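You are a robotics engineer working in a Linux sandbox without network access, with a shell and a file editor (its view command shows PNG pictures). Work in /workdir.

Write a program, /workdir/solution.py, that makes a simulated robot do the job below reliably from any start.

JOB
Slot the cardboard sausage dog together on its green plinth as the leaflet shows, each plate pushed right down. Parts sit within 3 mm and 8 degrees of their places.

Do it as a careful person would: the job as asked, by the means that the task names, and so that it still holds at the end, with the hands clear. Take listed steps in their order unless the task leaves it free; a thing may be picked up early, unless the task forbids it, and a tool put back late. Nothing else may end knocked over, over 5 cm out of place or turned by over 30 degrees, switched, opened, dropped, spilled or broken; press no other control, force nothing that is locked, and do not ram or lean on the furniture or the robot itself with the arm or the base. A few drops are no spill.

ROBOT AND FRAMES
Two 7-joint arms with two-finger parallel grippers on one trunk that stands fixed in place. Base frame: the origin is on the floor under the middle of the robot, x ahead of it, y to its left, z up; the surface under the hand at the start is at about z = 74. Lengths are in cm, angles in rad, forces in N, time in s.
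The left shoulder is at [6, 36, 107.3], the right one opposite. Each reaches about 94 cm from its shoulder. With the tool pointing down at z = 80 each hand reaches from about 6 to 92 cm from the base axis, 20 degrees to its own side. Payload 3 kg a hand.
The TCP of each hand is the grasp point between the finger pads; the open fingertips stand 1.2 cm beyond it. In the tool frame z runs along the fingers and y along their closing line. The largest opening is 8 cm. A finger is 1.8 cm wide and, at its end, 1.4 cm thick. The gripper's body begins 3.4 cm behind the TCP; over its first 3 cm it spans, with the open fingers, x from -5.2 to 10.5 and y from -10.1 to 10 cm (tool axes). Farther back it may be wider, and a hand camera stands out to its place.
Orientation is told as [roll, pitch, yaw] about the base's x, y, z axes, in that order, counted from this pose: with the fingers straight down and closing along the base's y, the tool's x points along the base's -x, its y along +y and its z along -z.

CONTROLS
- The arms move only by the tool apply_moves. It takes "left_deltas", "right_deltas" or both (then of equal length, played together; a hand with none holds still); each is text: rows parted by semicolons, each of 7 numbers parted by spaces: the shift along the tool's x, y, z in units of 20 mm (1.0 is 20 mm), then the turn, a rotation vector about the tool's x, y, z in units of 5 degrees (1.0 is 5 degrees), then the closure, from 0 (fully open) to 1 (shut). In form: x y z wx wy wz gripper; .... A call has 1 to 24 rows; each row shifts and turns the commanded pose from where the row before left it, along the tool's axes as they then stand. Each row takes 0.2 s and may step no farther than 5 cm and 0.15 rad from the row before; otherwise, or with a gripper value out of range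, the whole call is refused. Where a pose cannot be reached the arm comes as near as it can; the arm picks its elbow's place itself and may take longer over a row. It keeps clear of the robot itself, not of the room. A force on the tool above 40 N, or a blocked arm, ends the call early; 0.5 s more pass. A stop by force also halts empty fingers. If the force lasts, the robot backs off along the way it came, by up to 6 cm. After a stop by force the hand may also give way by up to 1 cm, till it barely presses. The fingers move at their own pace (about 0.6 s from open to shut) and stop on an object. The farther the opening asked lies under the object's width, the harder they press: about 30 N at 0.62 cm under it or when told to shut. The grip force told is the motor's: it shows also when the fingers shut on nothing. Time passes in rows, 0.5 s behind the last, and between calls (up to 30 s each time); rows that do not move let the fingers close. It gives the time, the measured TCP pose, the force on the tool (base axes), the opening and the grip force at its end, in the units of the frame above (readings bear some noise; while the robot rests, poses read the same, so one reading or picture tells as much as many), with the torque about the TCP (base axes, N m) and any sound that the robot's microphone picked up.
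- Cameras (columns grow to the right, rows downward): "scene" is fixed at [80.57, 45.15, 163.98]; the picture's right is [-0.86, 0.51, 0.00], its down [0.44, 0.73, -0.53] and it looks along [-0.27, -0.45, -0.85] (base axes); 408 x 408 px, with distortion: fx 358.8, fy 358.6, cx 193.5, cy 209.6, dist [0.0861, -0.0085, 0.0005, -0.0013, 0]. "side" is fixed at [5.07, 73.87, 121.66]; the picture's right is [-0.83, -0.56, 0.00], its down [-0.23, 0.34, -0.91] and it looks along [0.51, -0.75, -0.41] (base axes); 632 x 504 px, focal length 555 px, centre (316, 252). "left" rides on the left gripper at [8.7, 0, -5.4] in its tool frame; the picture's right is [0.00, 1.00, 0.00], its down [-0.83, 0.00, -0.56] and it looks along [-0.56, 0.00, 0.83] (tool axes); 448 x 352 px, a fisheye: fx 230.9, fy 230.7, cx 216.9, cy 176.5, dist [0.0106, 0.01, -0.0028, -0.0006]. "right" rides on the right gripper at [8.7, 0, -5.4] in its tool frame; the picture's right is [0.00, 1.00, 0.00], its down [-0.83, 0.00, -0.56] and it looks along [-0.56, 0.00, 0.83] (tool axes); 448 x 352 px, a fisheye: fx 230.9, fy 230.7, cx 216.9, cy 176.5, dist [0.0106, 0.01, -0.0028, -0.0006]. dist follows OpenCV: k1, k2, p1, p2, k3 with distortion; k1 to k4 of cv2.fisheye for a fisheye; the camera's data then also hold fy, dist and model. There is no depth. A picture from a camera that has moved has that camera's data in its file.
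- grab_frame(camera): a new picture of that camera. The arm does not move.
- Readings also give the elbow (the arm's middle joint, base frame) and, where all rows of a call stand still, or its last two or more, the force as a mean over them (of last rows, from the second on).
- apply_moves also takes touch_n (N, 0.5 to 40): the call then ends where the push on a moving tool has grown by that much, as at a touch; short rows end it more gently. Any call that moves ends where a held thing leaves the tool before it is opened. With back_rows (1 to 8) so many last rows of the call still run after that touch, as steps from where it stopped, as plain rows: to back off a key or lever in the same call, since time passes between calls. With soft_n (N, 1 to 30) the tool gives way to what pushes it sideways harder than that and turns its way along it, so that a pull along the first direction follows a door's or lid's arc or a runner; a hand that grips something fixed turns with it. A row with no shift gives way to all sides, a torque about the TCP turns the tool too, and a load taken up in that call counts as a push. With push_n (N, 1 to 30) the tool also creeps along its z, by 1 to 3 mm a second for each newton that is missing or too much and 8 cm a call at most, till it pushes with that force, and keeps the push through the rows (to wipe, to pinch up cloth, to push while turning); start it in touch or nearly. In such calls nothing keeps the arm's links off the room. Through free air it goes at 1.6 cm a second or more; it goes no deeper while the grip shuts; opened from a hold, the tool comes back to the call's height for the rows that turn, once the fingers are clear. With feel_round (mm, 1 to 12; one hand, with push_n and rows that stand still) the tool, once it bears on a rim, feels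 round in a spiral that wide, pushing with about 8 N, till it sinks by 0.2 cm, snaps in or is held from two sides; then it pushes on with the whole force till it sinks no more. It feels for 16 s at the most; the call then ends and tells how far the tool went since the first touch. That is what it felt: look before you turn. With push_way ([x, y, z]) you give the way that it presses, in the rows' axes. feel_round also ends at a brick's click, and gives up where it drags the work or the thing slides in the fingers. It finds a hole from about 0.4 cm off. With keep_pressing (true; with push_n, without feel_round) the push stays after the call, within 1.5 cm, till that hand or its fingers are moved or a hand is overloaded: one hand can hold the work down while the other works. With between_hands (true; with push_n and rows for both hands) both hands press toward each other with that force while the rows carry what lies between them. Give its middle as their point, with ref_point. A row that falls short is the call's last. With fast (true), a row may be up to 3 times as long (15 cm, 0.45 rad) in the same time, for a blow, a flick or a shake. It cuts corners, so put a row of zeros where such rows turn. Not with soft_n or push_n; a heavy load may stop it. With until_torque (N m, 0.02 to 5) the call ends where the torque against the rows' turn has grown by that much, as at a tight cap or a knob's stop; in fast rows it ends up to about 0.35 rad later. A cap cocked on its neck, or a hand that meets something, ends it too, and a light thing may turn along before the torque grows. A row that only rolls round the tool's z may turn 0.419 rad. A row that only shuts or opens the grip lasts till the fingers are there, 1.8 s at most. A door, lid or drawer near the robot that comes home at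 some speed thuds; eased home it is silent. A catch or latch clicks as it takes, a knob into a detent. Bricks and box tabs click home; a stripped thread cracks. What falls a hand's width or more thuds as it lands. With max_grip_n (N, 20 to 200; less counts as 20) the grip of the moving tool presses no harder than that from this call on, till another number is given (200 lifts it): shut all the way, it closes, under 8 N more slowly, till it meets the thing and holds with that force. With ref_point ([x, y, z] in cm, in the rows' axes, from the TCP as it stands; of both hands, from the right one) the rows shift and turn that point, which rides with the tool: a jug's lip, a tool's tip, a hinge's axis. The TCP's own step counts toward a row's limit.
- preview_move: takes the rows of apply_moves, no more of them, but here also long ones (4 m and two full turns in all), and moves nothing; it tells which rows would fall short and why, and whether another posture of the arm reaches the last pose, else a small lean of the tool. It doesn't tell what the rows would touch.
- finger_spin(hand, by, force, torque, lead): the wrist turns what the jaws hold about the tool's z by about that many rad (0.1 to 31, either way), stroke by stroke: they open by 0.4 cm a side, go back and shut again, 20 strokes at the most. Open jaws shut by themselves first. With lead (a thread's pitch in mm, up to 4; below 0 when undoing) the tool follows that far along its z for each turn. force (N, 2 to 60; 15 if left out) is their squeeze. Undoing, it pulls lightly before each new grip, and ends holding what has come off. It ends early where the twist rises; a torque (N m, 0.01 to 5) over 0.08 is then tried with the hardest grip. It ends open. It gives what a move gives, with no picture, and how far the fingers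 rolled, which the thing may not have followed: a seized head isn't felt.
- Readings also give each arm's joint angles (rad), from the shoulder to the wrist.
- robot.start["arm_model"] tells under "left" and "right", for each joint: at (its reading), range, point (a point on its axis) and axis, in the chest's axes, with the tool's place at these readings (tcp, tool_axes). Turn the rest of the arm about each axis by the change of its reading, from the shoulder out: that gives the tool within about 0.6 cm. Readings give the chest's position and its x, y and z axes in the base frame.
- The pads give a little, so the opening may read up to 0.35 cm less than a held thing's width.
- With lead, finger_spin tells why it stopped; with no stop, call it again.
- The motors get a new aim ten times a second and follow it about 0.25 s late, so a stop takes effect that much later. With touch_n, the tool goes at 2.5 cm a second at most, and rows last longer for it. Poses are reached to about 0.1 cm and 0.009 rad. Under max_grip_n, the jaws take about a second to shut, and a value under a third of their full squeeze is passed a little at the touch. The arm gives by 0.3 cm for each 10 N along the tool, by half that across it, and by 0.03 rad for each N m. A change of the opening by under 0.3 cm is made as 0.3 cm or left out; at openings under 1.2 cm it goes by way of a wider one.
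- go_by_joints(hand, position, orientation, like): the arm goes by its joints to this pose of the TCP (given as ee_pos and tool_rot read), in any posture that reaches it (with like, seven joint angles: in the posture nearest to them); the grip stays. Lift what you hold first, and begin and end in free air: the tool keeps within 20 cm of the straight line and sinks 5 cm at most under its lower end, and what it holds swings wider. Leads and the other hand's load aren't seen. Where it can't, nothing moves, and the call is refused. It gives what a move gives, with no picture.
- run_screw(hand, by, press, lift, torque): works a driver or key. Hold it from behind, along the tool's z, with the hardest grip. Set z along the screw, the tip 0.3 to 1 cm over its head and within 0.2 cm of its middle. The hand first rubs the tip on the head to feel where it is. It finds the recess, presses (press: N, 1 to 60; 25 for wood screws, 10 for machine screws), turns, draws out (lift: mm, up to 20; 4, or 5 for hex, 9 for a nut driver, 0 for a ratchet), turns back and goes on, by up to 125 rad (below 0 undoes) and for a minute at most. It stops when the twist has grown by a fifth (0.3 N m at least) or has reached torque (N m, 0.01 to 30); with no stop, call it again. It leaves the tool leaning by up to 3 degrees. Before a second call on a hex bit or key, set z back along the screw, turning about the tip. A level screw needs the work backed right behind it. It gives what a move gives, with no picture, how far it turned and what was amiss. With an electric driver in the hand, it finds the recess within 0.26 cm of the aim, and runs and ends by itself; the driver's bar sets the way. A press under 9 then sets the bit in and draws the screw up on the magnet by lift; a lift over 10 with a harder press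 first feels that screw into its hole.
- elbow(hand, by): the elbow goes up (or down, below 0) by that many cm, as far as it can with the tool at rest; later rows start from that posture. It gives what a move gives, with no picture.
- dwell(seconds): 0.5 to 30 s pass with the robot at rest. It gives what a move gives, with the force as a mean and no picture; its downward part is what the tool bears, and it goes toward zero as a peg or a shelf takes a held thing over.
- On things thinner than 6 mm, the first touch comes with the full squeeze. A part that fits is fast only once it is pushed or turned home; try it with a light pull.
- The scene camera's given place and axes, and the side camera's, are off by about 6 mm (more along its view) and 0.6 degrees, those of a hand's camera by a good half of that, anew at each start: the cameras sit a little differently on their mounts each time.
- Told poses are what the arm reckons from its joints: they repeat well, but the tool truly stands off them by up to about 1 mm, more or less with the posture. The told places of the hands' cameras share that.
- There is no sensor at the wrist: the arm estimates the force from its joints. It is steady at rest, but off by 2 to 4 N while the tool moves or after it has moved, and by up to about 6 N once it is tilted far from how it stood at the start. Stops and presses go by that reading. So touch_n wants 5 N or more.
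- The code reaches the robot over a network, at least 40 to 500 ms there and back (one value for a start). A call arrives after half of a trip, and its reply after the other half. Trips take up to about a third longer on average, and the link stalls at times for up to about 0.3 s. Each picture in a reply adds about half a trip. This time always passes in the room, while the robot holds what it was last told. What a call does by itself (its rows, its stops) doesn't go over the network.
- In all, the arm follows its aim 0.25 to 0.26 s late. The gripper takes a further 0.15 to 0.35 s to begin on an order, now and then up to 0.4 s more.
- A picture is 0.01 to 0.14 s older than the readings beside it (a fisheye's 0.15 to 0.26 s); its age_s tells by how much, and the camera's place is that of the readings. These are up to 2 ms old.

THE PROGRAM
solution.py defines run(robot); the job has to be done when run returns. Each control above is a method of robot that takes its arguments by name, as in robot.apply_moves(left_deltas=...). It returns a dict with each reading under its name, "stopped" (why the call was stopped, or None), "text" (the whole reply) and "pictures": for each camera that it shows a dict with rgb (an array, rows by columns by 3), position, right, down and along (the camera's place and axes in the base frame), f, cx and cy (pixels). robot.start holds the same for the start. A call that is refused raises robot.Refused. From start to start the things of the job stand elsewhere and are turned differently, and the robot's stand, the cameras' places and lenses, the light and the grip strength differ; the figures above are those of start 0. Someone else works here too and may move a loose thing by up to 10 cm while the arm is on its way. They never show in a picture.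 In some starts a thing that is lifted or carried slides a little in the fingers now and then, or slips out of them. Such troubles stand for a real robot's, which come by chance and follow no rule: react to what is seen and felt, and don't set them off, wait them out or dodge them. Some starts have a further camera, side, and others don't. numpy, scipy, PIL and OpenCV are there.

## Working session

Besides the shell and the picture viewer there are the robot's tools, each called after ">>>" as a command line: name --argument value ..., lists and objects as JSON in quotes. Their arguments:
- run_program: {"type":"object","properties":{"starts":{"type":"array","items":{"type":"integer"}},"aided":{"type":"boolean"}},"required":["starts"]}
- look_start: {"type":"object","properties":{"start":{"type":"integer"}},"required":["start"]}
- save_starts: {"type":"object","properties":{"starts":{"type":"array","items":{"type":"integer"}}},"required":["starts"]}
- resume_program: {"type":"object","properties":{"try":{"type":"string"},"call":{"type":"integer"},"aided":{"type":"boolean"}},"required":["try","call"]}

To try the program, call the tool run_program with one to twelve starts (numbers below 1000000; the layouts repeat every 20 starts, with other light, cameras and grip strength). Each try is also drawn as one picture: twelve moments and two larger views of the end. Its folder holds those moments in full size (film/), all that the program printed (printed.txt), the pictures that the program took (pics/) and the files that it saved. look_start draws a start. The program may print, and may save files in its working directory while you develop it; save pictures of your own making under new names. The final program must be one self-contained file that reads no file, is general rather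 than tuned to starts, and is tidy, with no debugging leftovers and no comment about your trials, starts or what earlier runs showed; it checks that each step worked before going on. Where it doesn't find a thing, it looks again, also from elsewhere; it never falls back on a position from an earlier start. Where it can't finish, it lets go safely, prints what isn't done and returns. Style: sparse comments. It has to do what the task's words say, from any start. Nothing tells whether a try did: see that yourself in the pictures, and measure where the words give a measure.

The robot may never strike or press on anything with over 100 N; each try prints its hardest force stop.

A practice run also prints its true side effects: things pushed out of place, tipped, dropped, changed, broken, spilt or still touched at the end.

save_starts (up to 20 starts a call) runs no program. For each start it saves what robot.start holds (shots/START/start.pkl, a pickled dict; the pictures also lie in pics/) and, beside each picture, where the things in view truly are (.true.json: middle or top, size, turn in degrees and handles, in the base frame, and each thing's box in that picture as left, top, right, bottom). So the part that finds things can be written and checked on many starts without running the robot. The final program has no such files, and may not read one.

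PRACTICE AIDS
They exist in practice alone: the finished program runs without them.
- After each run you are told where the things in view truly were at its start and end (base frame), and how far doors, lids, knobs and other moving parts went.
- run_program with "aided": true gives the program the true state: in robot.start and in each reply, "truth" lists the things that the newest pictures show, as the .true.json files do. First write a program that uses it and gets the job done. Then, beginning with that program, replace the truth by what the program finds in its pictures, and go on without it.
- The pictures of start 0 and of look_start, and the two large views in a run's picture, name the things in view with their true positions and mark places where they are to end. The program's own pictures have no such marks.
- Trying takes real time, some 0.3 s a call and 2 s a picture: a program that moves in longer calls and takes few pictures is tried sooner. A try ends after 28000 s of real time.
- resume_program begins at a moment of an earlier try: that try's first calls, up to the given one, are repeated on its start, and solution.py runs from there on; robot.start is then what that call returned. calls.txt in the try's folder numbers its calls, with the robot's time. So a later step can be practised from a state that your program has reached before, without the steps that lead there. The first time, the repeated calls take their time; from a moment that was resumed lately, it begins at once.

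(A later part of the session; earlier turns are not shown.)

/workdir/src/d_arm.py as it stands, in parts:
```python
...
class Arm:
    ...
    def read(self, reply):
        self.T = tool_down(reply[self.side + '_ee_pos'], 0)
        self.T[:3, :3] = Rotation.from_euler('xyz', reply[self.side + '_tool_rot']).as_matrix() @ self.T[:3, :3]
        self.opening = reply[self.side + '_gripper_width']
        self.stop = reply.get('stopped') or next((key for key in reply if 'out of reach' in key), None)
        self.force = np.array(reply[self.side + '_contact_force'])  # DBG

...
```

```bash
cd /workdir && cat src/b_vision.py src/c_find.py
```

```text
# ---------------------------------------------------------------- seeing

def log_colour(rgb):
    x = np.log(np.maximum(rgb, 0) + 12.0)
    return np.stack([x[..., 0] - x[..., 1], x[..., 2] - x[..., 1], x.mean(-1)], -1)


class Camera:
    """What is known of a hand's camera: its told place, how it sits off that, and the mat's colour in it."""

    def __init__(self, picture, tool):
        self.place = carry(inv(tool), picture['position'])
        self.mount = np.zeros(6)
        self.mat = None


class View:
    def __init__(self, picture, camera, tool, opening):
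        self.picture, self.camera, self.tool, self.opening = picture, camera, tool, opening
        self.rgb = np.asarray(picture['rgb'], np.float32)
        self.told_eye = carry(tool, camera.place)
        self.told_axes = np.array([picture[k] for k in ('right', 'down', 'along')], float)
        self.colours = log_colour(cv2.GaussianBlur(self.rgb, (0, 0), 0.7))
        self.maps = {}
        c = self.colours
        mat = c[(c[..., 0] < -0.03) & (c[..., 1] > 0) & (c[..., 1] < 0.3) & (c[..., 2] > 3.9)]
        self.mat = np.median(mat, 0) if len(mat) > 4000 else camera.mat
        if self.mat is None:
            self.mat = np.array([-0.08, 0.06, np.median(c[..., 2])])
        if camera.mat is None and len(mat) > 4000:
            camera.mat = self.mat
        self.clear = self.clear_of_hand()

    @property
    def eye(self):
        return self.told_eye + self.camera.mount[:3] @ self.told_axes

    @property
    def axes(self):
        return Rotation.from_rotvec(self.camera.mount[3:]).as_matrix() @ self.told_axes

    def project(self, P):
        q = (P - self.eye) @ self.axes.T
        pic, k = self.picture, self.picture['dist']
        r = np.hypot(q[..., 0], q[..., 1]) + 1e-9
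        a = np.minimum(np.arctan2(r, q[..., 2]), 1.5)
        a2 = a * a
        s = a * (1 + a2 * (k[0] + a2 * (k[1] + a2 * (k[2] + a2 * k[3])))) / r
        return np.stack([pic['f'] * q[..., 0] * s + pic['cx'], pic['fy'] * q[..., 1] * s + pic['cy']], -1)

    def clear_of_hand(self):
        h, w = self.rgb.shape[:2]
        clear = np.zeros((h, w), np.float32)
        cv2.circle(clear, (w // 2, h // 2), int(0.53 * w), 1, -1)
        clear[:4] = clear[-24:] = clear[:, :4] = clear[:, -4:] = 0
        for side in (1, -1):
            for stations in (((1.35, -0.06, 1.6), (-1.1, -0.06, 1.9)), ((-0.6, 0.5, 1.9), (-3.6, 0.8, 3.4))):
                corners = [(x, side * (self.opening / 2 + y), z)
                           for z, *ys in stations for y in ys for x in (-1.15, 1.15)]
                hull = cv2.convexHull(self.project(carry(self.tool, corners)).round().astype(np.int32))
                cv2.fillConvexPoly(clear, hull, 0)
        return clear

    def like(self, colour):
        if colour not in self.maps:
            mean, spread = COLOURS[colour]
            d2 = np.sum(((self.colours - self.mat - mean) / spread) ** 2, -1)
            self.maps[colour] = (1 / (1 + (d2 / 5) ** 2)).astype(np.float32)
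        return self.maps[colour]

    @staticmethod
    def sample(image, uv, how=cv2.INTER_LINEAR):
        grid = uv.astype(np.float32).reshape(-1, 2)
        n = len(grid)
        grid = np.vstack([grid, np.zeros((-n % 512 + 512, 2), np.float32)]).reshape(-1, 512, 2)
        out = cv2.remap(image, grid, None, how, borderValue=0)
        return out.reshape(-1, *image.shape[2:])[:n].reshape(*uv.shape[:-1], *image.shape[2:])

    def outline(self, part, others=()):
        """The part's silhouette points that should show: in its own frame, in the picture, and their normals."""
        P, T, N = part.shape.edges(carry(inv(part.T), self.eye))
        keep = P[:, 1] > part.sunk if part.sunk else np.ones(len(P), bool)
        P, T, N = P[keep], T[keep], N[keep]
        uv = self.project(carry(part.T, P))
        t = self.project(carry(part.T, P + 0.01 * T)) - uv
        length = np.linalg.norm(t, axis=1) + 1e-9
        n = np.c_[-t[:, 1], t[:, 0]] / length[:, None]
        n *= np.sign(np.sum(n * (self.project(carry(part.T, P + 0.01 * N)) - uv), 1))[:, None]
        keep = (self.sample(self.clear, uv) > 0.99) & (length > 0.015)
        beside = carry(part.T, P + 0.04 * N)
        for other in (part, *(o for o in others if o is not part)):
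            back = inv(other.T)
            keep &= ~other.shape.hides(carry(back, beside), carry(back, self.eye))
        return P[keep], uv[keep], n[keep]

    def find_edges(self, uv, n, reach, colour=None, sign=0):
        """The offset of the best colour step along each normal, and whether there is one."""
        d = np.arange(-reach - 3, reach + 3.01, 0.5)
        line = uv[:, None] + d[None, :, None] * n[:, None]
        t = np.c_[-n[:, 1], n[:, 0]][:, None]
        profile = sum(self.sample(self.rgb, line + k * t, cv2.INTER_CUBIC) for k in (-0.8, 0, 0.8)) / 3
        slope = 2 * gaussian_filter1d(profile, 1.4, axis=1, order=1)
        step = np.linalg.norm(slope, axis=2)
        good = (abs(d) <= reach) & (step > 2.5) & (step >= np.roll(step, 1, 1)) & (step > np.roll(step, -1, 1))
        score = np.sqrt(step) * np.exp(-0.5 * (d / reach) ** 2)
        if sign:
            good &= sign * slope.sum(2) > 0
        if colour:
            like = self.sample(self.like(colour), line)
            inner, outer = np.roll(like, 4, 1), np.roll(like, -4, 1)
            good &= inner > 0.2
            score *= inner * (1.3 - outer)
            if colour in ('plinth', 'wood'):
                good &= (outer < 0.3) | (slope.sum(2) < 0)
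            if colour == 'cream':
                good &= step > 0.06 * profile.mean(2)
        i, rows = np.clip((score * good).argmax(1), 1, len(d) - 2), np.arange(len(uv))
        a, b, c = (step[rows, i + k] for k in (-1, 0, 1))
        return d[i] + 0.25 * (a - c) / np.minimum(a - 2 * b + c, -1e-6), good[rows, i]

    def match(self, part, others, reach):
        """Silhouette points, the picture's edges next to them, their normals, and how many should show."""
        P, uv, n = self.outline(part, others)
        if not len(P):
            return P, uv, n, 0
        offset, ok = self.find_edges(uv, n, reach, part.shape.colour)
        return P[ok], (uv + offset[:, None] * n)[ok], n[ok], len(P)


def misfit(view, T, match):
    P, uv, n, _ = match
    return np.sum((view.project(carry(T, P)) - uv) * n, 1)


def faces(view, part):
    """Whether the view shows the part from the side; edge on, its outline is not to be trusted."""
    eye = carry(inv(part.T), view.eye)
    return abs(eye[2]) > 0.2 * np.linalg.norm(eye)


def match_all(views, parts, others, reach):
    return [(v, p, v.match(p, [*parts, *others], reach)) for v in views for p in parts if faces(v, p)]


def agreement(views, parts, others=()):
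    """The share of the parts' silhouettes that the pictures bear out."""
    matches = match_all(views, parts, others, 2)
    hits = sum(np.sum(abs(misfit(v, p.T, m)) < 1.0) for v, p, m in matches)
    return hits / max(sum(m[3] for _, _, m in matches), 25)


def fit(views, parts, spread, others=(), reaches=(5, 3, 2, 1.5), frame=None):
    """Moves the parts as one onto the pictures' edges; spread is the freedom along and about the frame's axes."""
    frame = parts[0].T if frame is None else frame
    starts = {p: inv(frame) @ p.T for p in parts}
    spread, x = np.array(spread, float), np.zeros(6)

    def placed(x):
        return frame @ pose(x[:3] * spread[:3], x[3:] * spread[3:])

    for reach in reaches:
        matches = match_all(views, parts, others, reach)

        def errors(x):
            T = placed(x)
            return np.concatenate([[], *(misfit(v, T @ starts[p], m) for v, p, m in matches)])

        for _ in range(4):
            r = errors(x)
            J = np.stack([(errors(x + 1e-3 * e) - r) / 1e-3 for e in np.eye(6)], 1)
            w = 1.5 / (1 + (r / (0.3 * reach)) ** 2)
            x = x - np.linalg.solve(J.T @ (J * w[:, None]) + np.eye(6), J.T @ (w * r) + x)
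        for p in parts:
            p.T = placed(x) @ starts[p]
    return agreement(views, parts, others)


# ---------------------------------------------------------------- finding

class Survey:
    """Colour likeness over the table top, level by level, averaged over several views."""
    STEP = 0.3
    XS, YS = np.arange(28, 96, STEP), np.arange(-54, 66, STEP)

    def __init__(self, views, heights, colours):
        self.views = views
        X, Y = np.meshgrid(self.XS, self.YS, indexing='ij')
        self.like = {c: np.zeros((len(heights), *X.shape), np.float32) for c in colours}
        for k, z in enumerate(heights):
            P, total = np.stack([X, Y, 0 * X + z], -1), 0.02
            for v in views:
                uv = v.project(P)
                d2 = (P - v.eye) ** 2
                weight = v.sample(v.clear, uv) * 2000 * (d2[..., 0] + 4) / d2.sum(-1) ** 2
                total = total + weight
                for c in colours:
                    self.like[c][k] += weight * v.sample(v.like(c), uv)
            for c in colours:
                self.like[c][k] /= total

    def best(self, colour, pattern, yaws, count):
        """The best places (score, x, y, yaw) of a pattern of rows (x, y, level, weight)."""
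        pad = int(np.hypot(pattern[:, 0], pattern[:, 1]).max() / self.STEP) + 2
        like = np.pad(self.like[colour], ((0, 0), (pad, pad), (pad, pad)))
        nx, ny = len(self.XS), len(self.YS)
        top, turn = np.full((nx, ny), -1, np.float32), np.zeros((nx, ny))
        for yaw in yaws:
            cells = np.round(pattern[:, :2] @ flat((0, 0, 0), yaw)[:2, :2].T / self.STEP).astype(int) + pad
            score = np.zeros((nx, ny), np.float32)
            for (i, j), k, w in zip(cells, pattern[:, 2].astype(int), pattern[:, 3].astype(np.float32)):
                score += w * like[k, i:i + nx, j:j + ny]
            turn[score > top] = yaw
            top = np.maximum(top, score)
        out = []
        for _ in range(count):
            i, j = np.unravel_index(top.argmax(), top.shape)
            out.append((top[i, j], self.XS[i], self.YS[j], turn[i, j]))
            top[max(i - 6, 0):i + 7, max(j - 6, 0):j + 7] = -1
        return [c for c in out if c[0] > 0.12]


def signed(rows, inside, outside):
    weight = inside / inside.sum() - outside / outside.sum()
    return np.c_[rows, weight][weight != 0]


def find_plinth(views, top, dog=()):
    x, y = (a.ravel() for a in np.meshgrid(np.arange(-13.2, 13.3, 1.2), (-5.2, -3.7, -1.5, 1.5, 3.7, 5.2)))
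    inside = (abs(x) < 12.3) & (abs(y) < 4.4)
    survey = Survey(views, [top], ['plinth'])
    for _, px, py, yaw in survey.best('plinth', signed(np.c_[x, y, 0 * x], inside, ~inside),
                                      np.radians(np.arange(-180, 0, 3)), 2):
        plinth = Part(PLINTH, flat((px, py, top), yaw))
        if fit(views, [plinth], (1, 1, 1, 0.01, 0.01, 0.1), dog, (8, 5, 3, 2, 2)) > 0.35:
            plinth.T = flat(plinth.p, yaw_of(plinth.T))
            return plinth
    return None


LEVELS = np.arange(1.4, 10.1, 0.5)
STANDING = (0.5, 0.15, 0.5, 0.02, 0.1, 0.005)


def coloured_places(survey, shape, yaws, count):
    """Where the colour of a standing plate fills its outline and not the ring around it."""
    step = 0.9 if shape is BODY else 0.4
    xs = np.arange(shape.low[0] - 1, shape.outline[:, 0].max() + 1.2, step)
    x, level = (a.ravel() for a in np.meshgrid(xs, np.arange(len(LEVELS))))
    ring = np.linspace(0, 2 * np.pi, 12, endpoint=False)
    P, ring = np.c_[x, LEVELS[level] - 0.4][:, None], np.c_[np.cos(ring), np.sin(ring)]
    inside = shape.covers(P + 0.2 * ring).all(1)
    outside = shape.covers(P + 1.0 * ring).any(1) & ~shape.covers(P + 0.45 * ring).any(1)
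    return survey.best(shape.colour, signed(np.c_[x, 0 * x, level], inside, outside), yaws, count)


def vacant_places(plates):
    """Places in the racks that are not accounted for: the fourth corners of three neighbouring plates."""
    taken, out = [p.p for p in plates], []
    for plate in plates:
        near = [q - plate.p for q in taken[:len(plates)] if 3 < np.linalg.norm(q - plate.p) < 10]
        for u, w in combinations(near, 2):
            p = plate.p + u + w
            if abs(u @ w) < 10 and all(np.linalg.norm(p - q) > 3 for q in taken):
                taken.append(p)
                out.append((0, *p[:2], yaw_of(plate.T)))
    return out


def confirm(views, shape, places, foot, count, others):
    """Up to count plates of a shape whose outlines show at the given places (score, x, y, yaw)."""
    ranked, found = [], []
    for score, x, y, yaw in places:
        part = Part(shape, upright((x, y, foot), yaw), sunk=1.2)
        near = sorted((v for v in views if faces(v, part) and len(v.outline(part)[0]) > 20),
                      key=lambda v: np.linalg.norm(v.eye - part.p))[:3]
        if near and (seen := fit(near, [part], STANDING, others, (3, 2, 1.5))) > 0.6:
            ranked.append((score + seen, part))
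    for _, part in sorted(ranked, key=lambda r: -r[0]):
        if len(found) < count and all(np.linalg.norm((part.p - o.p)[:2]) > 2.5 for o in [*others, *found]):
            found.append(part)
    return found


def calibrate(views, plinth):
    """Finds how the camera sits from views of the plinth and of the shut fingers; gives the worst view's share."""
    camera, shut = views[0].camera, next(v for v in views if v.opening < 0.3)
    along = np.linspace(-0.6, 0.6, 12)
    pads = [(0.9, y, 0.95) for y in along] + [(0.9, 0.86 * s, z) for s in (1, -1) for z in along]
    pads, outward = carry(shut.tool, pads), np.repeat([(0.0, -1.0), (1.0, 0.0), (-1.0, 0.0)], len(along), 0)
    x = np.r_[camera.mount, plinth.p, yaw_of(plinth.T)]
    prior = np.r_[0.4, 0.4, 0.5, 0.01, 0.01, 0.01]

    def put(x):
        camera.mount, plinth.T = x[:6], flat(x[6:9], x[9])

    for reach in (14, 9, 5, 3, 2, 1.5):
        put(x)
        matches = [v.match(plinth, (), reach) for v in views]
        uv = shut.project(pads)
        offset, ok = shut.find_edges(uv, outward, reach + 3, sign=1)
        edges = uv + offset[:, None] * outward
        ok[len(along):] &= reach <= 5

        def errors(x):
            put(x)
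            return np.concatenate([*(misfit(v, plinth.T, m) for v, m in zip(views, matches)),
                                   np.sum((shut.project(pads) - edges) * outward, 1)[ok], 0.3 * x[:6] / prior])

        x = least_squares(errors, x, loss='cauchy', f_scale=reach / 4, x_scale=np.r_[prior, 1, 1, 1, 0.1]).x
    put(x)
    return min(agreement([v], [plinth]) for v in views)
```

```bash
cd /workdir && cat dev/harness.py dev/t_full.py dev/mk.sh dev/mkr.sh dev/sum.sh dev/lg.sh dev/tr.py dev/off.py; ls runs | tail -20
```

```text
import pickle,time,base64,zlib,copyreg,io,traceback
np.set_printoptions(precision=2,suppress=True,linewidth=200)
SHAPES={s.name:s for s in (*KIT,PLINTH,HOLDER)}
class Proxy:
    def __init__(s,r,n=0): s.r=r; s.n=n; s.start=r.start; s.Refused=r.Refused; s.truth={}; s.t=0
    def __getattr__(s,k):
        f=getattr(s.r,k)
        def g(**kw):
            s.n+=1; out=f(**kw); s.t=out.get('t',s.t)
            if out.get('truth'): s.truth=out['truth']
            if out.get('sound'): print('   SOUND',s.n,out['sound'],file=LOG,flush=True)
            return out
        return g
PX=None; VIEWS=[]; LOG=None
def note(*a): print(f'[{PX.n} {PX.t:.0f}s]',*[round(x,2) if isinstance(x,float) else x for x in a],file=LOG,flush=True)
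class Pk(pickle.Pickler):
    def persistent_id(s,o):
        if isinstance(o,(Plate,Board)): return o.name
        if isinstance(o,Proxy): return 'robot'
        if isinstance(o,Seat) and o in SEATS: return f'seat{SEATS.index(o)}'
        return None
    def reducer_override(s,o):
        if type(o).__name__ in('Job','Arm','Camera','Part','View'): return (Obj,(type(o).__name__,),o.__dict__)
        return NotImplemented
def Obj(n): return object.__new__(globals()[n])
class Up(pickle.Unpickler):
    def persistent_load(s,n): return PX if n=='robot' else SEATS[int(n[4:])] if n[:4]=='seat' else SHAPES[n]
    def find_class(s,m,n): return Obj if n=='Obj' else super().find_class(m,n)
def dump(o,name):
    import sys,types
    m=sys.modules.setdefault(Obj.__module__,types.ModuleType(Obj.__module__)); m.Obj=Obj
    with open(name,'wb') as f: Pk(f).dump(o)
def checkpoint(J): dump((J,PX.n),f'ck_{PX.n:04d}.pkl'); note('checkpoint',len(J.dog))
def restore(robot,blob):
    global PX,LOG
    LOG=open('log.txt','w'); PX=Proxy(robot); J,PX.n=Up(io.BytesIO(base64.b64decode(blob))).load()
    for a in J.arms: a.read(robot.start)
    return J
def begin(robot):
    global PX,LOG
    if 'BLOB' in globals(): return restore(robot,BLOB)
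    LOG=open('log.txt','w'); PX=Proxy(robot); return Job(PX)
_look=Arm.look
def look(arm):
    v=_look(arm)
    dump(dict(pic={**v.picture,'rgb':None},rgb=zlib.compress(np.asarray(v.picture['rgb'],np.uint8).tobytes()),tool=v.tool,opening=v.opening,side=arm.side,truth=PX.truth,camera=v.camera),f'v_{PX.n:04d}.pkl')
    return v
Arm.look=look
def true_of(part,T=None):
    sh=part.shape
    if not PX.truth or sh is HOLDER: return None,None
    mid=(0,0,-.7) if sh is PLINTH else (*((sh.outline.min(0)+sh.outline.max(0))/2),0)
    c=carry(part.T if T is None else T,mid); ts=[t for t in PX.truth if sh.name in t['name']]
    if not ts: return None,None
    t=min(ts,key=lambda t:np.linalg.norm(t['centre']-c))
    return t,t['centre']-c
def truth(arm,part,label='  true-est'):
    t,d=true_of(part)
    if t: note(label,part.shape.name,d,'dyaw',round((t['yaw']-np.degrees(yaw_of(part.T))+90)%180-90,1),'tilt',t['tilt'])
def gap(arm,host,seat):
    t,d=true_of(arm.load,arm.T@arm.load.held); th,dh=true_of(host)
    if t and th: note('    held true-est',d,'tilt',t['tilt'],'minus host',d-dh)

def run(robot):
    J=begin(robot)
    try:
        J.build(); print('DONE',PX.n,PX.t)
    except Exception as e:
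        note('EXC',repr(e),traceback.format_exc()[-600:]); print('FAILED at',len(J.dog),PX.n,repr(e)[:120])
        checkpoint(J)
        if isinstance(e,Dropped):
            part=e.args[1]; arm=min(J.arms,key=lambda a:np.linalg.norm(a.p-part.p))
            note('drop at',part.p,arm.side); J.views_round(arm,part.p); checkpoint(J)
        for t in PX.truth: note(t)
#!/bin/bash
cd /workdir; cat src/*.py > dev/lib.py; cat src/*.py "$@" > solution.py; python3 -c "import solution"
#!/bin/bash
# mkr.sh checkpoint.pkl testfile
cd /workdir; echo "BLOB='$(base64 -w0 $1)'" > /tmp/blob.py; dev/mk.sh dev/harness.py /tmp/blob.py $2
#!/bin/bash
for d in runs/$1_*; do echo -n "${d##*_}: "; grep -h "sink\|room\|press\|parts\|SOUND\|BAD" $d/log.txt | sed -E 's/^\[[^]]*\] *//; s/ \(.*//; s/ \[.*//; s/ plate//; s/press /p/; s/sink /s/; s/ of /\//' | tr '\n' ' ' | cut -c1-${2:-520}; echo; done
#!/bin/bash
# lg.sh run [tail n]
cut -c1-${3:-150} runs/$1/log.txt | grep -v "checkpoint\|'name'" | sed 's/array//g; s/stopped in row.*/STOP/' | tail -n ${2:-30}
import sys; sys.path.insert(0,'/workdir/dev')
from off import *
run,lo,hi=sys.argv[1],int(sys.argv[2]),int(sys.argv[3]); names=sys.argv[4:]
for f in sorted(glob.glob(f'runs/{run}/v_*.pkl')):
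    n=int(f[-8:-4])
    if lo<=n<=hi:
        d=ld(f); print(n,d['side'][0],' | '.join(f"{t['name'][:4]} {t['centre']} {t['yaw']:.0f} t{t['tilt']}" for t in d['truth'] if any(k in t['name'] for k in names)))
import json,sys,glob,os,pickle
sys.path.insert(0,'/workdir/dev')
from lib import *
from PIL import Image
np.set_printoptions(precision=3,suppress=True,linewidth=200)
import zlib,lib
SHAPES={s.name:s for s in (*KIT,PLINTH,HOLDER)}
def Obj(n): return object.__new__(getattr(lib,n))
class Up(pickle.Unpickler):
    def persistent_load(s,n): return None if n=='robot' else {} if n=='reply' else SEATS[int(n[4:])] if n[:4]=='seat' else SHAPES[n]
    def find_class(s,m,n): return Obj if n=='Obj' else super().find_class(m,n)
def ld(p): return Up(open(p,'rb')).load()
def load(run,n,cam=None):
    d=ld(f'{run}/v_{n:04d}.pkl'); d['pic']['rgb']=np.frombuffer(zlib.decompress(d['rgb']),np.uint8).reshape(352,448,3)
    v=View(d['pic'],cam or d['camera'],d['tool'],d['opening']); v.truth=d['truth']; v.side=d['side']; v.extra=d
    return v
def overlay(v,parts,others=(),S=4,box=None,extra=None,margin=15,reach=2):
    im=cv2.resize(np.clip(v.rgb*1.4,0,255).astype(np.uint8),None,fx=S,fy=S,interpolation=cv2.INTER_CUBIC); al=[]
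    for p in parts:
        P,uv,n=v.outline(p,others); al.append(uv)
        for q in uv: cv2.circle(im,tuple(((q+.5)*S-.5).round().astype(int).tolist()),1,(255,255,255),-1)
        m=v.match(p,others,reach)
        for q in m[1]: cv2.circle(im,tuple(((q+.5)*S-.5).round().astype(int).tolist()),1,(255,0,255),-1)
    if extra is not None:
        al.append(extra)
        for q in extra: cv2.circle(im,tuple(((q+.5)*S-.5).round().astype(int).tolist()),1,(0,255,255),-1)
    if box is None:
        a=np.vstack(al); box=(*np.maximum(a.min(0)-margin,0).astype(int),*(a.max(0)+margin).astype(int))
    return im[box[1]*S:box[3]*S,box[0]*S:box[2]*S]
def sheet(ims,path='/tmp/a.png',width=1500):
    x=y=h=0; pos=[]
    for m in ims:
        if x and x+m.shape[1]>width: x=0;y+=h+4;h=0
        pos.append((x,y)); x+=m.shape[1]+4; h=max(h,m.shape[0])
    W=np.zeros((y+h,max(p[0]+m.shape[1] for p,m in zip(pos,ims)),3),np.uint8)
    for (x,y),m in zip(pos,ims): W[y:y+m.shape[0],x:x+m.shape[1]]=m
    Image.fromarray(W).save(path)
015_start12
015_start25
015_start5
016_start1
016_start4
016_start6
016_start9
017_start0
018_start0
018_start10
018_start12
018_start13
018_start14
018_start15
018_start16
018_start17
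018_start18
018_start19
018_start5
018_start6
```

```bash
cd /workdir && for s in 6 14 16; do echo == $s; head -c 5000 runs/018_start$s/log.txt | cut -c1-200; done
```

```text
== 6
[18 21s] cal 0.9 [ 0.36 -0.09  0.05  0.   -0.01 -0.01] [61.   -4.34 76.03]
[18 21s]   true-est plinth [ 0.    0.04 -0.03] dyaw 0.2 tilt 0
[33 43s] cal 0.99 [-0.16  0.19  0.11  0.   -0.    0.  ] [60.96 -4.29 75.95]
[33 43s]   true-est plinth [ 0.04 -0.01  0.05] dyaw 0.0 tilt 0
[34 46s] 16 parts []
[34 46s] checkpoint 0
[38 56s] take left leg plate 0.95 [ 0.06 -0.1  -0.02] [0.75 0.72 0.04]
[38 56s]   true-est leg plate [-0.17  0.06 -0.07] dyaw 0.4 tilt 0
[47 74s]   measure plinth 0.91 [0.08 0.02 0.04] [-0.    0.03  0.27]
[47 74s]   true-est plinth [-0.03  0.04  0.01] dyaw -0.3 tilt 0
[48 76s]     settled (0, array([ 0.02, -0.03, -0.04]), array([-0., -0.,  0.]))
[48 76s]     held true-est [-0.06  0.07 -0.13] tilt 0 minus host [-0.04  0.03 -0.14]
[49 78s]     sink 0.13 of 0.0 (1.0, 1.0, 1.0) [0.  0.6 0.2] stopped in row 4 (left hand): the force on the tool changed by as much as was asked; the commanded pose now lies on the row's line, as far a
[49 78s] room 7.39 0.0 0.0 7.39
[52 82s]   final leg plate [-0.08  0.    0.02] dyaw -0.3 tilt 0
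[52 82s] checkpoint 1
[57 91s] take right leg plate 0.98 [-0.07  0.07 -0.  ] [-0.88  1.11  0.01]
[57 91s]   true-est leg plate [-0.04 -0.07 -0.04] dyaw -0.2 tilt 0
[66 106s]   measure plinth 0.98 [-0.08 -0.03  0.05] [-0.01 -0.01 -0.35]
[66 106s]   true-est plinth [ 0.05 -0.   -0.04] dyaw 0.1 tilt 0
[69 110s]     settled (2, array([-0.  ,  0.03, -0.01]), array([-0.,  0.,  0.]))
[69 110s]     held true-est [-0.04  0.   -0.04] tilt 0 minus host [-0.09  0.01 -0.  ]
[70 111s]     sink 1.02 of 0.0 (1.0, 1.0, 1.0) [0.4 1.2 0.6] stopped in row 3 (right hand): the force on the tool changed by as much as was asked; the commanded pose now lies on the row's line, as far
[72 113s]     settled (0, array([-0.  , -0.02,  0.02]), array([-0.  ,  0.  , -0.01]))
[72 113s]     held true-est [ 0.05  0.03 -0.03] tilt 0 minus host [0.   0.04 0.01]
[73 114s]     sink 0.96 of 0.0 (1.0, 1.0, 1.0) [0.6 1.3 2.1] stopped in row 4 (right hand): the force on the tool changed by as much as was asked; the commanded pose now lies on the row's line, as far
[75 116s]     settled (0, array([-0.04,  0.  , -0.08]), array([-0.,  0.,  0.]))
[75 116s]     held true-est [-0.07  0.   -0.03] tilt 1 minus host [-0.12  0.01  0.01]
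[76 117s]     sink 0.94 of 0.0 (1.0, 1.0, 1.0) [-2.1  1.   2.1] stopped in row 3 (right hand): the force on the tool changed by as much as was asked; the commanded pose now lies on the row's line, as 
[82 122s]     settled (3, array([-0.  ,  0.06,  0.04]), array([-0.,  0.,  0.]))
[82 122s]     held true-est [-0.02 -0.09 -0.02] tilt 1 minus host [-0.06 -0.09  0.02]
[83 123s]     sink 1.08 of 0.0 (1.0, 1.0, 1.0) [-0.1 -0.5  0.1] stopped in row 3 (right hand): the force on the tool changed by as much as was asked; the commanded pose now lies on the row's line, as 
[87 127s]     settled (2, array([-0.02,  0.03,  0.02]), array([-0., -0.,  0.]))
[87 127s]     held true-est [-0.06 -0.02 -0.03] tilt 2 minus host [-0.11 -0.01  0.01]
[88 128s]     sink 0.9 of 0.0 (1.0, 1.0, 1.0) [-2.2  0.3  1.7] stopped in row 4 (right hand): the force on the tool changed by as much as was asked; the commanded pose now lies on the row's line, as f
[93 132s]     settled (3, array([ 0.02, -0.04, -0.04]), array([-0., -0.,  0.]))
[93 132s]     held true-est [-0.06 -0.03 -0.09] tilt 2 minus host [-0.11 -0.02 -0.05]
[94 134s]     sink 0.84 of 0.0 (1.0, 1.0, 1.0) [-1.4  2.3  1.4] stopped in row 5 (right hand): the force on the tool changed by as much as was asked; the commanded pose now lies on the row's line, as 
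[100 139s]     settled (3, array([ 0.06,  0.01, -0.03]), array([ 0., -0.,  0.]))
[100 139s]     held true-est [-0.09 -0.1  -0.08] tilt 3 minus host [-0.14 -0.1  -0.04]
[101 140s]     sink 0.79 of 0.0 (1.0, 1.0, 1.0) [-0.8  2.1  1.9] stopped in row 4 (right hand): the force on the tool changed by as much as was asked; the commanded pose now lies on the row's line, as
[104 143s]     settled (1, array([-0.02, -0.03,  0.01]), array([-0.  ,  0.01,  0.  ]))
[104 143s]     held true-est [-0.2  -0.14 -0.04] tilt 4 minus host [-0.24 -0.14 -0.  ]
[105 144s]     sink 1.16 of 0.0 (1.0, 1.0, 1.0) [-0.6  0.2  1.2] stopped in row 3 (right hand): the force on the tool changed by as much as was asked; the commanded pose now lies on the row's line, as
[108 147s]     settled (1, array([ 0.02, -0.03,  0.05]), array([ 0., -0.,  0.]))
[108 147s]     held true-est [-0.19 -0.15  0.  ] tilt 4 minus host [-0.24 -0.15  0.04]
[109 148s]     sink 1.17 of 0.0 (1.0, 1.0, 1.0) [-1.3  0.6  2.1] stopped in row 3 (right hand): the force on the tool changed by as much as was asked; the commanded pose now lies on the row's line, as
[112 151s]   measure plinth 0.98 [ 0.01  0.   -0.02] [ 0.   -0.02  0.01]
[112 151s]   true-
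== 14
[18 21s] cal 0.99 [ 0.06 -0.1  -0.98  0.   -0.01  0.  ] [67.42  8.52 75.95]
[18 21s]   true-est plinth [-0.02 -0.02  0.05] dyaw -0.6 tilt 0
[33 42s] cal 0.99 [-0.19  0.01  0.47  0.   -0.01 -0.  ] [67.41  8.52 75.97]
[33 42s]   true-est plinth [-0.01 -0.02  0.03] dyaw -0.5 tilt 0
[34 46s] 16 parts []
[34 46s] checkpoint 0
[38 56s] take left leg plate 0.98 [-0.02 -0.04  0.06] [ 0.5   0.2  -0.09]
[38 56s]   true-est leg plate [-0.04  0.01 -0.05] dyaw -0.1 tilt 0
[44 71s]   measure plinth 1.0 [0.06 0.09 0.04] [-0.01 -0.    0.6 ]
[44 71s]   true-est plinth [-0.1   0.03 -0.01] dyaw -1.1 tilt 0
[45 73s]     settled (0, array([0.02, 0.02, 0.01]), array([-0.  ,  0.  , -0.01]))
[45 73s]     held true-est [-0.    0.08 -0.09] tilt 0 minus host [ 0.1   0.05 -0.08]
[46 74s]     sink 1.05 of 0.0 (1.0, 1.0, 1.0) [0.3 0.2 2.2] stopped in row 3 (left hand): the force on the tool changed by as much as was asked; the commanded pose now lies on the row's line, as far a
[50 78s]     settled (2, array([ 0.02,  0.02, -0.01]), array([-0.  , -0.  ,  0.01]))
[50 78s]     held true-est [ 0.02  0.08 -0.06] tilt 0 minus host [ 0.12  0.05 -0.05]
[51 79s]     sink 1.04 of 0.0 (1.0, 1.0, 1.0) [-0.4 -0.1 -0.3] stopped in row 4 (left hand): the force on the tool changed by as much as was asked; the commanded pose now lies on the row's line, as fa
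[57 84s]     settled (3, array([-0.  , -0.1 , -0.02]), array([-0., -0.,  0.]))
[57 84s]     held true-est [ 0.02  0.07 -0.07] tilt 1 minus host [ 0.12  0.04 -0.06]
[58 86s]     sink 0.09 of 0.0 (1.0, 1.0, 1.0) [-0.4 -0.1  1.9] stopped in row 5 (left hand): the force on the tool changed by as much as was asked; the commanded pose now lies on the row's line, as fa
[58 86s] room 2.69 -3.0 0.0 5.69
[62 94s]   measure plinth 1.0 [ 0.03  0.08 -0.02] [-0.    0.01  0.1 ]
[62 94s]   true-est plinth [0.02 0.05 0.01] dyaw -0.2 tilt 0
[65 97s]     settled (2, array([-0.  ,  0.02,  0.02]), array([-0.,  0., -0.]))
[65 97s]     held true-est [ 0.03 -0.   -0.06] tilt 0 minus host [ 0.01 -0.05 -0.07]
[66 99s]     sink 0.1 of 0.0 (1.0, 1.0, 1.0) [0.6 0.3 0.7] stopped in row 4 (left hand): the force on the tool changed by as much as was asked; the commanded pose now lies on the row's line, as far al
[69 103s]   final leg plate [0.02 0.08 0.02] dyaw -0.2 tilt 0
[69 103s] checkpoint 1
[74 111s] take right leg plate 0.99 [0.01 0.11 0.17] [-1.21 -1.41  0.02]
[74 111s]   true-est leg plate [-0.01 -0.01 -0.07] dyaw -0.1 tilt 0
[81 126s]   measure plinth 0.8 [-0.02 -0.06  0.05] [ 0.    0.02 -0.32]
[81 126s]   true-est plinth [ 0.07  0.04 -0.03] dyaw 0.1 tilt 0
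[82 128s]     sink 3.5 of 0.0 (1.0, 1.0, 1.0) [-1.1 -0.3  1.1] stopped in row 3 (right hand): the force on the tool changed by as much as was asked; the commanded pose now lies on the row's line, as f
[88 132s]     settled (3, array([ 0.04, -0.07, -0.08]), array([ 0., -0.,  0.]))
[88 132s]     held true-est [-0.68 -0.17 -2.5 ] tilt 3 minus host [-0.76 -0.21 -2.47]
[89 134s]     sink 3.53 of 0.0 (1.0, 1.0, 1.0) [0.4 0.4 0.8] stopped in row 3 (right hand): the force on the tool changed by as much as was asked; the commanded pose now lies on the row's line, as far
[91 135s]     settled (0, array([ 0.02,  0.03, -0.05]), array([ 0., -0.,  0.]))
[91 135s]     held true-est [-0.66 -0.13 -2.47] tilt 3 minus host [-0.73 -0.17 -2.44]
[92 136s]     sink 3.53 of 0.0 (1.0, 1.0, 1.0) [-0.3  0.   1.3] stopped in row 3 (right hand): the force on the tool changed by as much as was asked; the commanded pose now lies on the row's line, as 
[94 138s]     settled (0, array([-0.04,  0.01, -0.02]), array([ 0., -0.,  0.]))
[94 138s]     held true-est [-0.7  -0.16 -2.44] tilt 3 minus host [-0.78 -0.2  -2.41]
[95 139s]     sink 3.53 of 0.0 (1.0, 1.0, 1.0) [1.5 0.5 0.5] stopped in row 3 (right hand): the force on the tool changed by as much as was asked; the commanded pose now lies on the row's line, as far
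[98 142s]     settled (1, array([-0.01,  0.02,  0.01]), array([ 0., -0.,  0.]))
[98 142s]     held true-est [-0.71 -0.16 -2.51] tilt 3 minus host [-0.79 -0.2  -2.48]
[99 143s]     sink 3.55 of 0.0 (1.0, 1.0, 1.0) [ 1.2  0.  -0.3] stopped in row 3 (right hand): the force on the tool changed by as much as was asked; the commanded pose now lies on the row's line, as 
[101 145s]     settled (0, array([ 0.01, -0.01,  0.05]), array([ 0., -0.,  0.]))
[101 145s]     held true-est [-0.65 -0.13 -2.47] tilt 3 minus host [-0.73 -0.17 -2.44]
[102 146s]     sink 3.28 of 0.0 (1.0, 1.0, 1.0) [1.1 0.4 0.9] stopped in row 4 (right hand): the force on the tool changed by as much as was asked; the commanded pose now lies on the row's line, as fa
[104 148s]     settled (0, array([ 0.02,  0.03, -0.  ]), array([-0.01,  0.  ,  0.  ]))
[104 148s]     held true-est [-0.76 -0.14 -2.42] tilt 4 minu
== 16
[18 21s] cal 1.0 [-0.25  0.13 -0.42 -0.   -0.   -0.  ] [63.29 -3.63 75.91]
[18 21s]   true-est plinth [0.01 0.03 0.09] dyaw 0.5 tilt 0
[33 42s] cal 0.99 [-0.16  0.27  0.11  0.   -0.    0.  ] [63.29 -3.63 75.91]
[33 42s]   true-est plinth [0.01 0.03 0.09] dyaw 0.3 tilt 0
[34 45s] 16 parts []
[34 45s] checkpoint 0
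[38 56s] take left leg plate 0.96 [ 0.06  0.06 -0.21] [ 1.78 -1.09 -0.07]
[38 56s]   true-est leg plate [-0.07  0.02  0.01] dyaw 0.8 tilt 0
[45 71s]   measure plinth 0.91 [ 0.05  0.02 -0.07] [-0.    0.04 -0.24]
[45 71s]   true-est plinth [-0.01  0.08  0.16] dyaw 0.5 tilt 0
[46 72s]     settled (0, array([-0.01,  0.02, -0.05]), array([-0.,  0., -0.]))
[46 72s]     held true-est [-0.    0.01  0.02] tilt 0 minus host [ 0.01 -0.08 -0.14]
[47 74s]     sink 0.99 of 0.0 (1.0, 1.0, 1.0) [-2.4 -0.3  1.4] stopped in row 3 (left hand): the force on the tool changed by as much as was asked; the commanded pose now lies on the row's line, as fa
[49 75s]     settled (0, array([ 0.03, -0.01,  0.01]), array([ 0., -0.,  0.]))
[49 75s]     held true-est [ 0.04 -0.   -0.01] tilt 0 minus host [ 0.05 -0.08 -0.17]
[50 76s]     sink 1.15 of 0.0 (1.0, 1.0, 1.0) [ 1.2 -0.3  1.8] stopped in row 3 (left hand): the force on the tool changed by as much as was asked; the commanded pose now lies on the row's line, as fa
[52 78s]     settled (0, array([ 0.03, -0.02,  0.07]), array([ 0., -0.,  0.]))
[52 78s]     held true-est [ 0.   -0.02  0.05] tilt 0 minus host [ 0.01 -0.11 -0.11]
[53 79s]     sink 1.15 of 0.0 (1.0, 1.0, 1.0) [-2.2 -0.2  1.6] stopped in row 3 (left hand): the force on the tool changed by as much as was asked; the commanded pose now lies on the row's line, as fa
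[55 80s]     settled (0, array([-0.04,  0.01, -0.05]), array([-0.,  0.,  0.]))
[55 80s]     held true-est [-0.02 -0.04  0.03] tilt 0 minus host [-0.   -0.12 -0.13]
[56 82s]     sink 0.15 of 0.0 (1.0, 1.0, 1.0) [-0.7  0.9  3.2] stopped in row 5 (left hand): the force on the tool changed by as much as was asked; the commanded pose now lies on the row's line, as fa
[56 82s] room 4.88 -1.0 0.0 5.88
[60 90s]   measure plinth 0.97 [-0.12 -0.03  0.07] [-0.   -0.05 -0.24]
[60 90s]   true-est plinth [ 0.02 -0.04  0.09] dyaw -0.2 tilt 0
[61 92s]     sink 3.14 of 0.0 (1.0, 1.0, 1.0) [1.1 1.4 2.6] stopped in row 3 (left hand): the force on the tool changed by as much as was asked; the commanded pose now lies on the row's line, as far a
[65 95s]     settled (2, array([ 0.03, -0.03, -0.  ]), array([-0., -0.,  0.]))
[65 95s]     held true-est [-0.59 -0.1  -2.73] tilt 11 minus host [-0.61 -0.06 -2.83]
[66 96s]     sink 3.25 of 0.0 (1.0, 1.0, 1.0) [-0.8 -1.   1. ] stopped in row 3 (left hand): the force on the tool changed by as much as was asked; the commanded pose now lies on the row's line, as fa
[69 98s]     settled (1, array([-0.03, -0.  ,  0.02]), array([0.01, 0.  , 0.  ]))
[69 98s]     held true-est [-0.64  0.01 -2.71] tilt 11 minus host [-0.66  0.04 -2.81]
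[70 100s]     sink 3.24 of 0.0 (1.0, 1.0, 1.0) [1.2 0.1 1.7] stopped in row 3 (left hand): the force on the tool changed by as much as was asked; the commanded pose now lies on the row's line, as far 
[74 103s]     settled (2, array([ 0.02, -0.04,  0.02]), array([0.01, 0.  , 0.  ]))
[74 103s]     held true-est [-0.66 -0.04 -2.71] tilt 10 minus host [-0.68 -0.01 -2.81]
[75 104s]     sink 3.21 of 0.0 (1.0, 1.0, 1.0) [0.2 1.4 2. ] stopped in row 3 (left hand): the force on the tool changed by as much as was asked; the commanded pose now lies on the row's line, as far 
[80 108s]     settled (3, array([-0.04, -0.  ,  0.04]), array([-0., -0.,  0.]))
[80 108s]     held true-est [-0.69 -0.04 -2.69] tilt 10 minus host [-0.71 -0.   -2.79]
[81 109s]     sink 3.24 of 0.0 (1.0, 1.0, 1.0) [0.8 2.2 0.3] stopped in row 3 (left hand): the force on the tool changed by as much as was asked; the commanded pose now lies on the row's line, as far 
[84 112s]     settled (1, array([-0.04,  0.01,  0.02]), array([-0., -0.,  0.]))
[84 112s]     held true-est [-0.66 -0.17 -2.71] tilt 11 minus host [-0.68 -0.14 -2.81]
[85 113s]     sink 3.22 of 0.0 (1.0, 1.0, 1.0) [-0.2  0.   3.3] stopped in row 3 (left hand): the force on the tool changed by as much as was asked; the commanded pose now lies on the row's line, as f
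[89 116s]     settled (2, array([-0.03, -0.03,  0.02]), array([-0.,  0., -0.]))
[89 116s]     held true-est [-0.65  0.08 -2.71] tilt 11 minus host [-0.66  0.12 -2.81]
[90 117s]     sink 3.24 of 0.0 (1.0, 1.0, 1.0) [0.5 0.6 4.3] stopped in row 3 (left hand): the force on the tool changed by as much as was asked; the commanded pose now lies on the row's line, as far 
[92 118s]     settled (0, array([-0.  ,  0.01,  0.03]), array([0., 0., 0.]))
[92 118s]     held true-est [-0.56 -0.01 -2.7 ] tilt 
```

```bash
cd /workdir && python3 - <<'E'
import glob,re
for d in sorted(glob.glob('runs/01[5-8]_*')):
    try: L=open(d+'/log.txt').read().split('\n')
    except: continue
    out=[];cur=[]
    for l in L:
        if 'measure' in l and cur: out.append(cur);cur=[]
        m=re.search(r'sink (\S+) of 0.0 \((1\.\d+),',l)
        if m: cur.append(('H' if m[2]!='1.0' else '')+m[1])
    if cur: out.append(cur)
    print(d[5:],' | '.join(' '.join(c) for c in out)[:200])
E
for r in 015_start12 015_start25 015_start5 018_start5; do echo == $r; grep -n "EXC\|drop at" runs/$r/log.txt | cut -c1-170; done
```

```text
016_start1 0.09 | 0.12 | 1.06 1.06 0.08 | H-0.17
016_start4 0.11 | 0.11 | -0.01 | H-0.22
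016_start6 1.09 0.09 | 0.05
016_start9 0.19 | 0.17 | 0.17 | H-0.11 | H-0.09 | H-0.09
017_start0 
018_start0 0.13 | 0.14 | 0.03 | H-0.18
018_start10 0.08 | 0.05 | 0.04 | H1.09 H-0.11
018_start12 1.07 1.08 0.09 | 0.07 | 1.08 1.08 0.12 | H-0.12
018_start13 0.16 | 0.14 | 0.06 | H-0.13
018_start14 1.05 1.04 0.09 | 0.1 | 3.5 3.53 3.53 3.53 3.55 3.28 3.61 3.59 3.59 | 3.54 3.54 3.55 3.58 3.56 3.22 3.6 3.59 3.59 | 3.53 3.55 3.53 3.55 3.53 3.16 3.58 3.56 3.58
018_start15 0.15 | 0.14 | 0.1 | H-0.19 | H-0.09
018_start16 0.99 1.15 1.15 0.15 | 3.14 3.25 3.24 3.21 3.24 3.22 3.24 3.23 3.23 | 3.26 3.27 3.29 3.29 3.28 3.3 3.3 3.3 3.31 | 3.25 3.25 3.23 3.22 3.27 3.23 3.26 3.28 3.27
018_start17 0.14 | 0.14 | 0.1 | H-0.12
018_start18 0.11 | 0.13 | 0.11 | H-0.1 | H-0.08 | H-0.2
018_start19 0.14 | 0.14 | 0.02 | H-0.09
018_start5 1.05 1.08 1.07 1.05 0.07 | 1.02 0.05 | 1.11 1.12 0.15
018_start6 0.13 | 1.02 0.96 0.94 1.08 0.9 0.84 0.79 1.16 1.17 | 0.83 0.79 0.79 0.77 0.76 0.76 0.67 0.69 1.29 | 0.62
== 015_start12
== 015_start25
== 015_start5
== 018_start5
154:[329 525s] EXC Dropped('the muzzle plate slipped out of the fingers', <<run_path>.Part object at 0x7effcea7da90>) t(seat) @ inv(part.held), entry + 2.2), rest=1)
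167:[329 525s] drop at [53.55 31.71 86.18] leftgrep: runs/015_start12/log.txt: No such file or directory
grep: runs/015_start25/log.txt: No such file or directory
grep: runs/015_start5/log.txt: No such file or directory
```

```bash
cd /workdir && for s in 0 10 13 17; do echo == $s; sed -n '/inspect/,$p' runs/018_start$s/log.txt | cut -c1-120 | sed -E 's/^\[[^]]*\] *//'; done
```

```text
== 0
inspect 0.83
leg plate 0.68 [-0.07  0.04  0.02] [-0.05  1.35 -0.24]
leg plate 0.65 [-0.09 -0.08  0.09] [1.5  0.03 0.49]
red rib 0.88 [ 0.01 -0.01  0.  ] [-0.11 -0.43 -0.44]
yellow rib 0.9 [ 0.01 -0.01  0.04] [0.08 0.7  0.12]
red rib 0.93 [-0.04 -0.05  0.01] [-0.25 -0.1   0.05]
yellow rib 0.85 [-0.01 -0.03 -0.  ] [-0.33  1.2   0.54]
blue rib 0.79 [-0.04 -0.05 -0.  ] [ 0.32 -0.04 -0.14]
yellow rib 0.88 [-0.02 -0.01 -0.06] [0.44 0.27 0.04]
blue rib 0.81 [ 0.04  0.09 -0.  ] [ 0.1  -1.81  0.18]
collar 0.89 [ 0.06 -0.03  0.01] [0.75 0.66 0.81]
head plate 0.78 [ 0.08 -0.02  0.  ] [ 1.44 -0.65  0.65]
muzzle plate 0.89 [ 0.05 -0.07  0.03] [ 0.1   0.05 -0.11]
nose plate 1.0 [ 0.04 -0.08  0.02] [ 0.09 -0.15  0.11]
ear plate 0.85 [ 0.02  0.01 -0.03] [0.53 0.4  1.25]
ear plate 0.8 [ 0.03 -0.02  0.01] [-0.16  0.05  0.68]
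== 10
inspect 0.79
leg plate 0.65 [-0.05  0.03 -0.05] [ 0.46  3.65 -0.42]
leg plate 0.65 [-0.07 -0.06  0.04] [ 0.57 -0.19  0.15]
red rib 0.88 [ 0.01 -0.02  0.01] [ 0.09 -0.12  0.19]
yellow rib 0.92 [ 0.    0.   -0.01] [ 0.07 -0.18 -0.92]
red rib 0.9 [-0.02 -0.02 -0.03] [ 0.14 -0.29 -0.97]
yellow rib 0.9 [-0.   -0.03  0.01] [-0.07 -0.11 -0.76]
blue rib 0.85 [-0.01 -0.04  0.02] [ 0.32 -0.21 -1.11]
yellow rib 0.88 [ 0.01 -0.04 -0.  ] [ 0.42 -0.21 -0.87]
blue rib 0.81 [0.06 0.07 0.01] [-0.22 -1.58  0.16]
collar 0.86 [ 0.01 -0.11  0.02] [0.8  0.52 0.38]
head plate 0.77 [ 0.03 -0.1  -0.  ] [ 0.82 -0.61  0.24]
muzzle plate 0.92 [-0.04 -0.16  0.01] [ 0.09 -0.24 -0.12]
nose plate 0.99 [-0.03 -0.15 -0.  ] [ 0.42 -0.91 -0.55]
ear plate 0.86 [-0.    0.   -0.04] [ 0.92 -0.75  0.59]
ear plate 0.76 [0.02 0.   0.  ] [ 0.09 -1.6  -0.04]
== 13
inspect 0.85
leg plate 0.66 [0.04 0.05 0.01] [-0.06  0.6  -0.39]
leg plate 0.66 [-0.03 -0.14  0.05] [ 0.73  1.53 -0.24]
red rib 0.9 [ 0.   -0.01  0.03] [-0.19 -0.04 -0.29]
yellow rib 0.86 [ 0.02  0.   -0.03] [ 0.47  0.3  -0.16]
red rib 0.93 [-0.   -0.03  0.03] [-0.05  0.01  0.2 ]
yellow rib 0.91 [-0.02 -0.02  0.02] [-0.63 -0.14 -0.48]
blue rib 0.87 [-0.05 -0.03  0.05] [-0.49  0.03 -0.36]
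yellow rib 0.82 [-0.01 -0.02 -0.01] [ 0.17 -0.43 -0.31]
blue rib 0.91 [0.05 0.04 0.02] [-0.12 -1.5   0.4 ]
collar 0.9 [ 0.03 -0.   -0.04] [0.79 0.47 0.94]
head plate 0.85 [ 0.06 -0.03 -0.03] [1.35 0.13 0.61]
muzzle plate 0.87 [ 0.03 -0.06 -0.02] [0.13 0.33 0.2 ]
nose plate 1.0 [ 0.02 -0.05 -0.02] [0.25 0.01 0.11]
ear plate 0.86 [ 0.04  0.04 -0.02] [0.03 0.57 0.89]
ear plate 0.82 [ 0.02 -0.02 -0.  ] [-0.31  0.27  0.65]
== 17
inspect 0.83
leg plate 0.63 [-0.03 -0.1  -0.09] [-1.32  0.77  0.13]
leg plate 0.65 [-0.02 -0.19  0.04] [ 0.69  0.13 -0.09]
red rib 0.86 [-0.01  0.01  0.03] [-0.05  0.6  -0.12]
yellow rib 0.91 [0.02 0.01 0.  ] [ 0.17 -0.29 -0.08]
red rib 0.92 [-0.01 -0.01 -0.01] [ 0.13 -0.79 -0.38]
yellow rib 0.89 [ 0.01 -0.    0.01] [ 0.15 -0.68 -1.21]
blue rib 0.84 [0.03 0.01 0.  ] [ 0.48 -0.52 -1.41]
yellow rib 0.87 [ 0.04  0.05 -0.01] [ 0.59 -0.16 -0.7 ]
blue rib 0.8 [0.1  0.03 0.01] [ 0.21 -1.79  0.33]
collar 0.88 [ 0.02 -0.07 -0.03] [0.85 0.49 0.59]
head plate 0.82 [ 0.03 -0.08 -0.04] [ 1.77 -1.87  0.56]
muzzle plate 0.95 [-0.03 -0.14 -0.  ] [ 0.3  -0.41  0.05]
nose plate 1.0 [-0.05 -0.16 -0.02] [ 0.22 -1.36 -0.24]
ear plate 0.88 [ 0.07  0.03 -0.02] [ 0.34 -0.9   1.21]
ear plate 0.84 [ 0.02 -0.04 -0.  ] [-0.29 -1.41  1.19]
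```

```bash
cd /workdir && ls runs | tr '\n' ' '; ls runs/015_start25 | head -20; for r in 015_start12 015_start25 015_start5; do echo == $r; tail -n 12 runs/$r/printed.txt | cut -c1-200; done
```

```text
002_start0 003_start0 004_start0 005_start0 006_start10 006_start13 006_start18 006_start6 006_start9 007_start0 008_start0 009_start0 010_start0 011_start0 012_start0 013_start0 014_start1 014_start10 014_start11 014_start12 014_start2 014_start3 014_start4 014_start5 014_start6 014_start7 014_start8 014_start9 015_start0 015_start12 015_start25 015_start5 016_start1 016_start4 016_start6 016_start9 017_start0 018_start0 018_start10 018_start12 018_start13 018_start14 018_start15 018_start16 018_start17 018_start18 018_start19 018_start5 018_start6 calls.txt
film
film.png
pics
printed.txt
solution.py
v_0002.pkl
v_0011.pkl
v_0016.pkl
v_0025.pkl
v_0030.pkl
v_0039.pkl
v_0044.pkl
v_0053.pkl
v_0058.pkl
v_0067.pkl
v_0072.pkl
v_0081.pkl
v_0086.pkl
v_0095.pkl
== 015_start12
[9] ['.', '.', '.', '.'] the left arm did not get there: stopped in row 8 (left hand): the held thing left the tool; the commanded pose is now the measured one 0.3, -0.1]
righ
[10] [([68.8, 2.8, 78.8], 90), ([72.2, -13.7, 79.4], 0)]
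== 015_start25
[11] leg plate 0 24 . . . . . . .
[25] red rib 1.3 52 . . . . . . .
[39] red rib 0 78 . . . . . . .
[53] leg plate 0 106 . . . . . . .
[67] red rib 1.3 133 . . . . . . .
[81] red rib 0 159 . . . . . . .
[95] leg plate 0 185 . . . . . . .
[109] red rib 1.3 211 . . . . . . .
[120] ['.', '.', '.'] the left arm did not get there: stopped in row 5 (left hand): the held thing left the tool; the commanded pose is now the measured onerce: [0.2, 0.8, 
[121] [([69.7, 16.0, 79.2], 0), ([69.3, -26.1, 78.2], 0)]
== 015_start5
[11] leg plate 0 24 . . . . . . .
[25] red rib 1.3 50 . . . . . . .
[39] red rib 0 78 . . . . . . .
[53] leg plate 0 104 . . . . . . .
[67] red rib 1.3 131 . . . . . . .
[81] red rib 0 156 . . . . . . .
[95] leg plate 0 182 . . . . . . .
[109] red rib 1.3 207 . . . . . . .
[118] ['.'] the left arm did not get there: stopped in row 6 (left hand): the held thing left the tool; the commanded pose is now the measured one-0.6, 0.9]
right
[119] [([69.0, 24.2, 77.8], 0), ([69.3, -26.1, 78.2], 0)]
```

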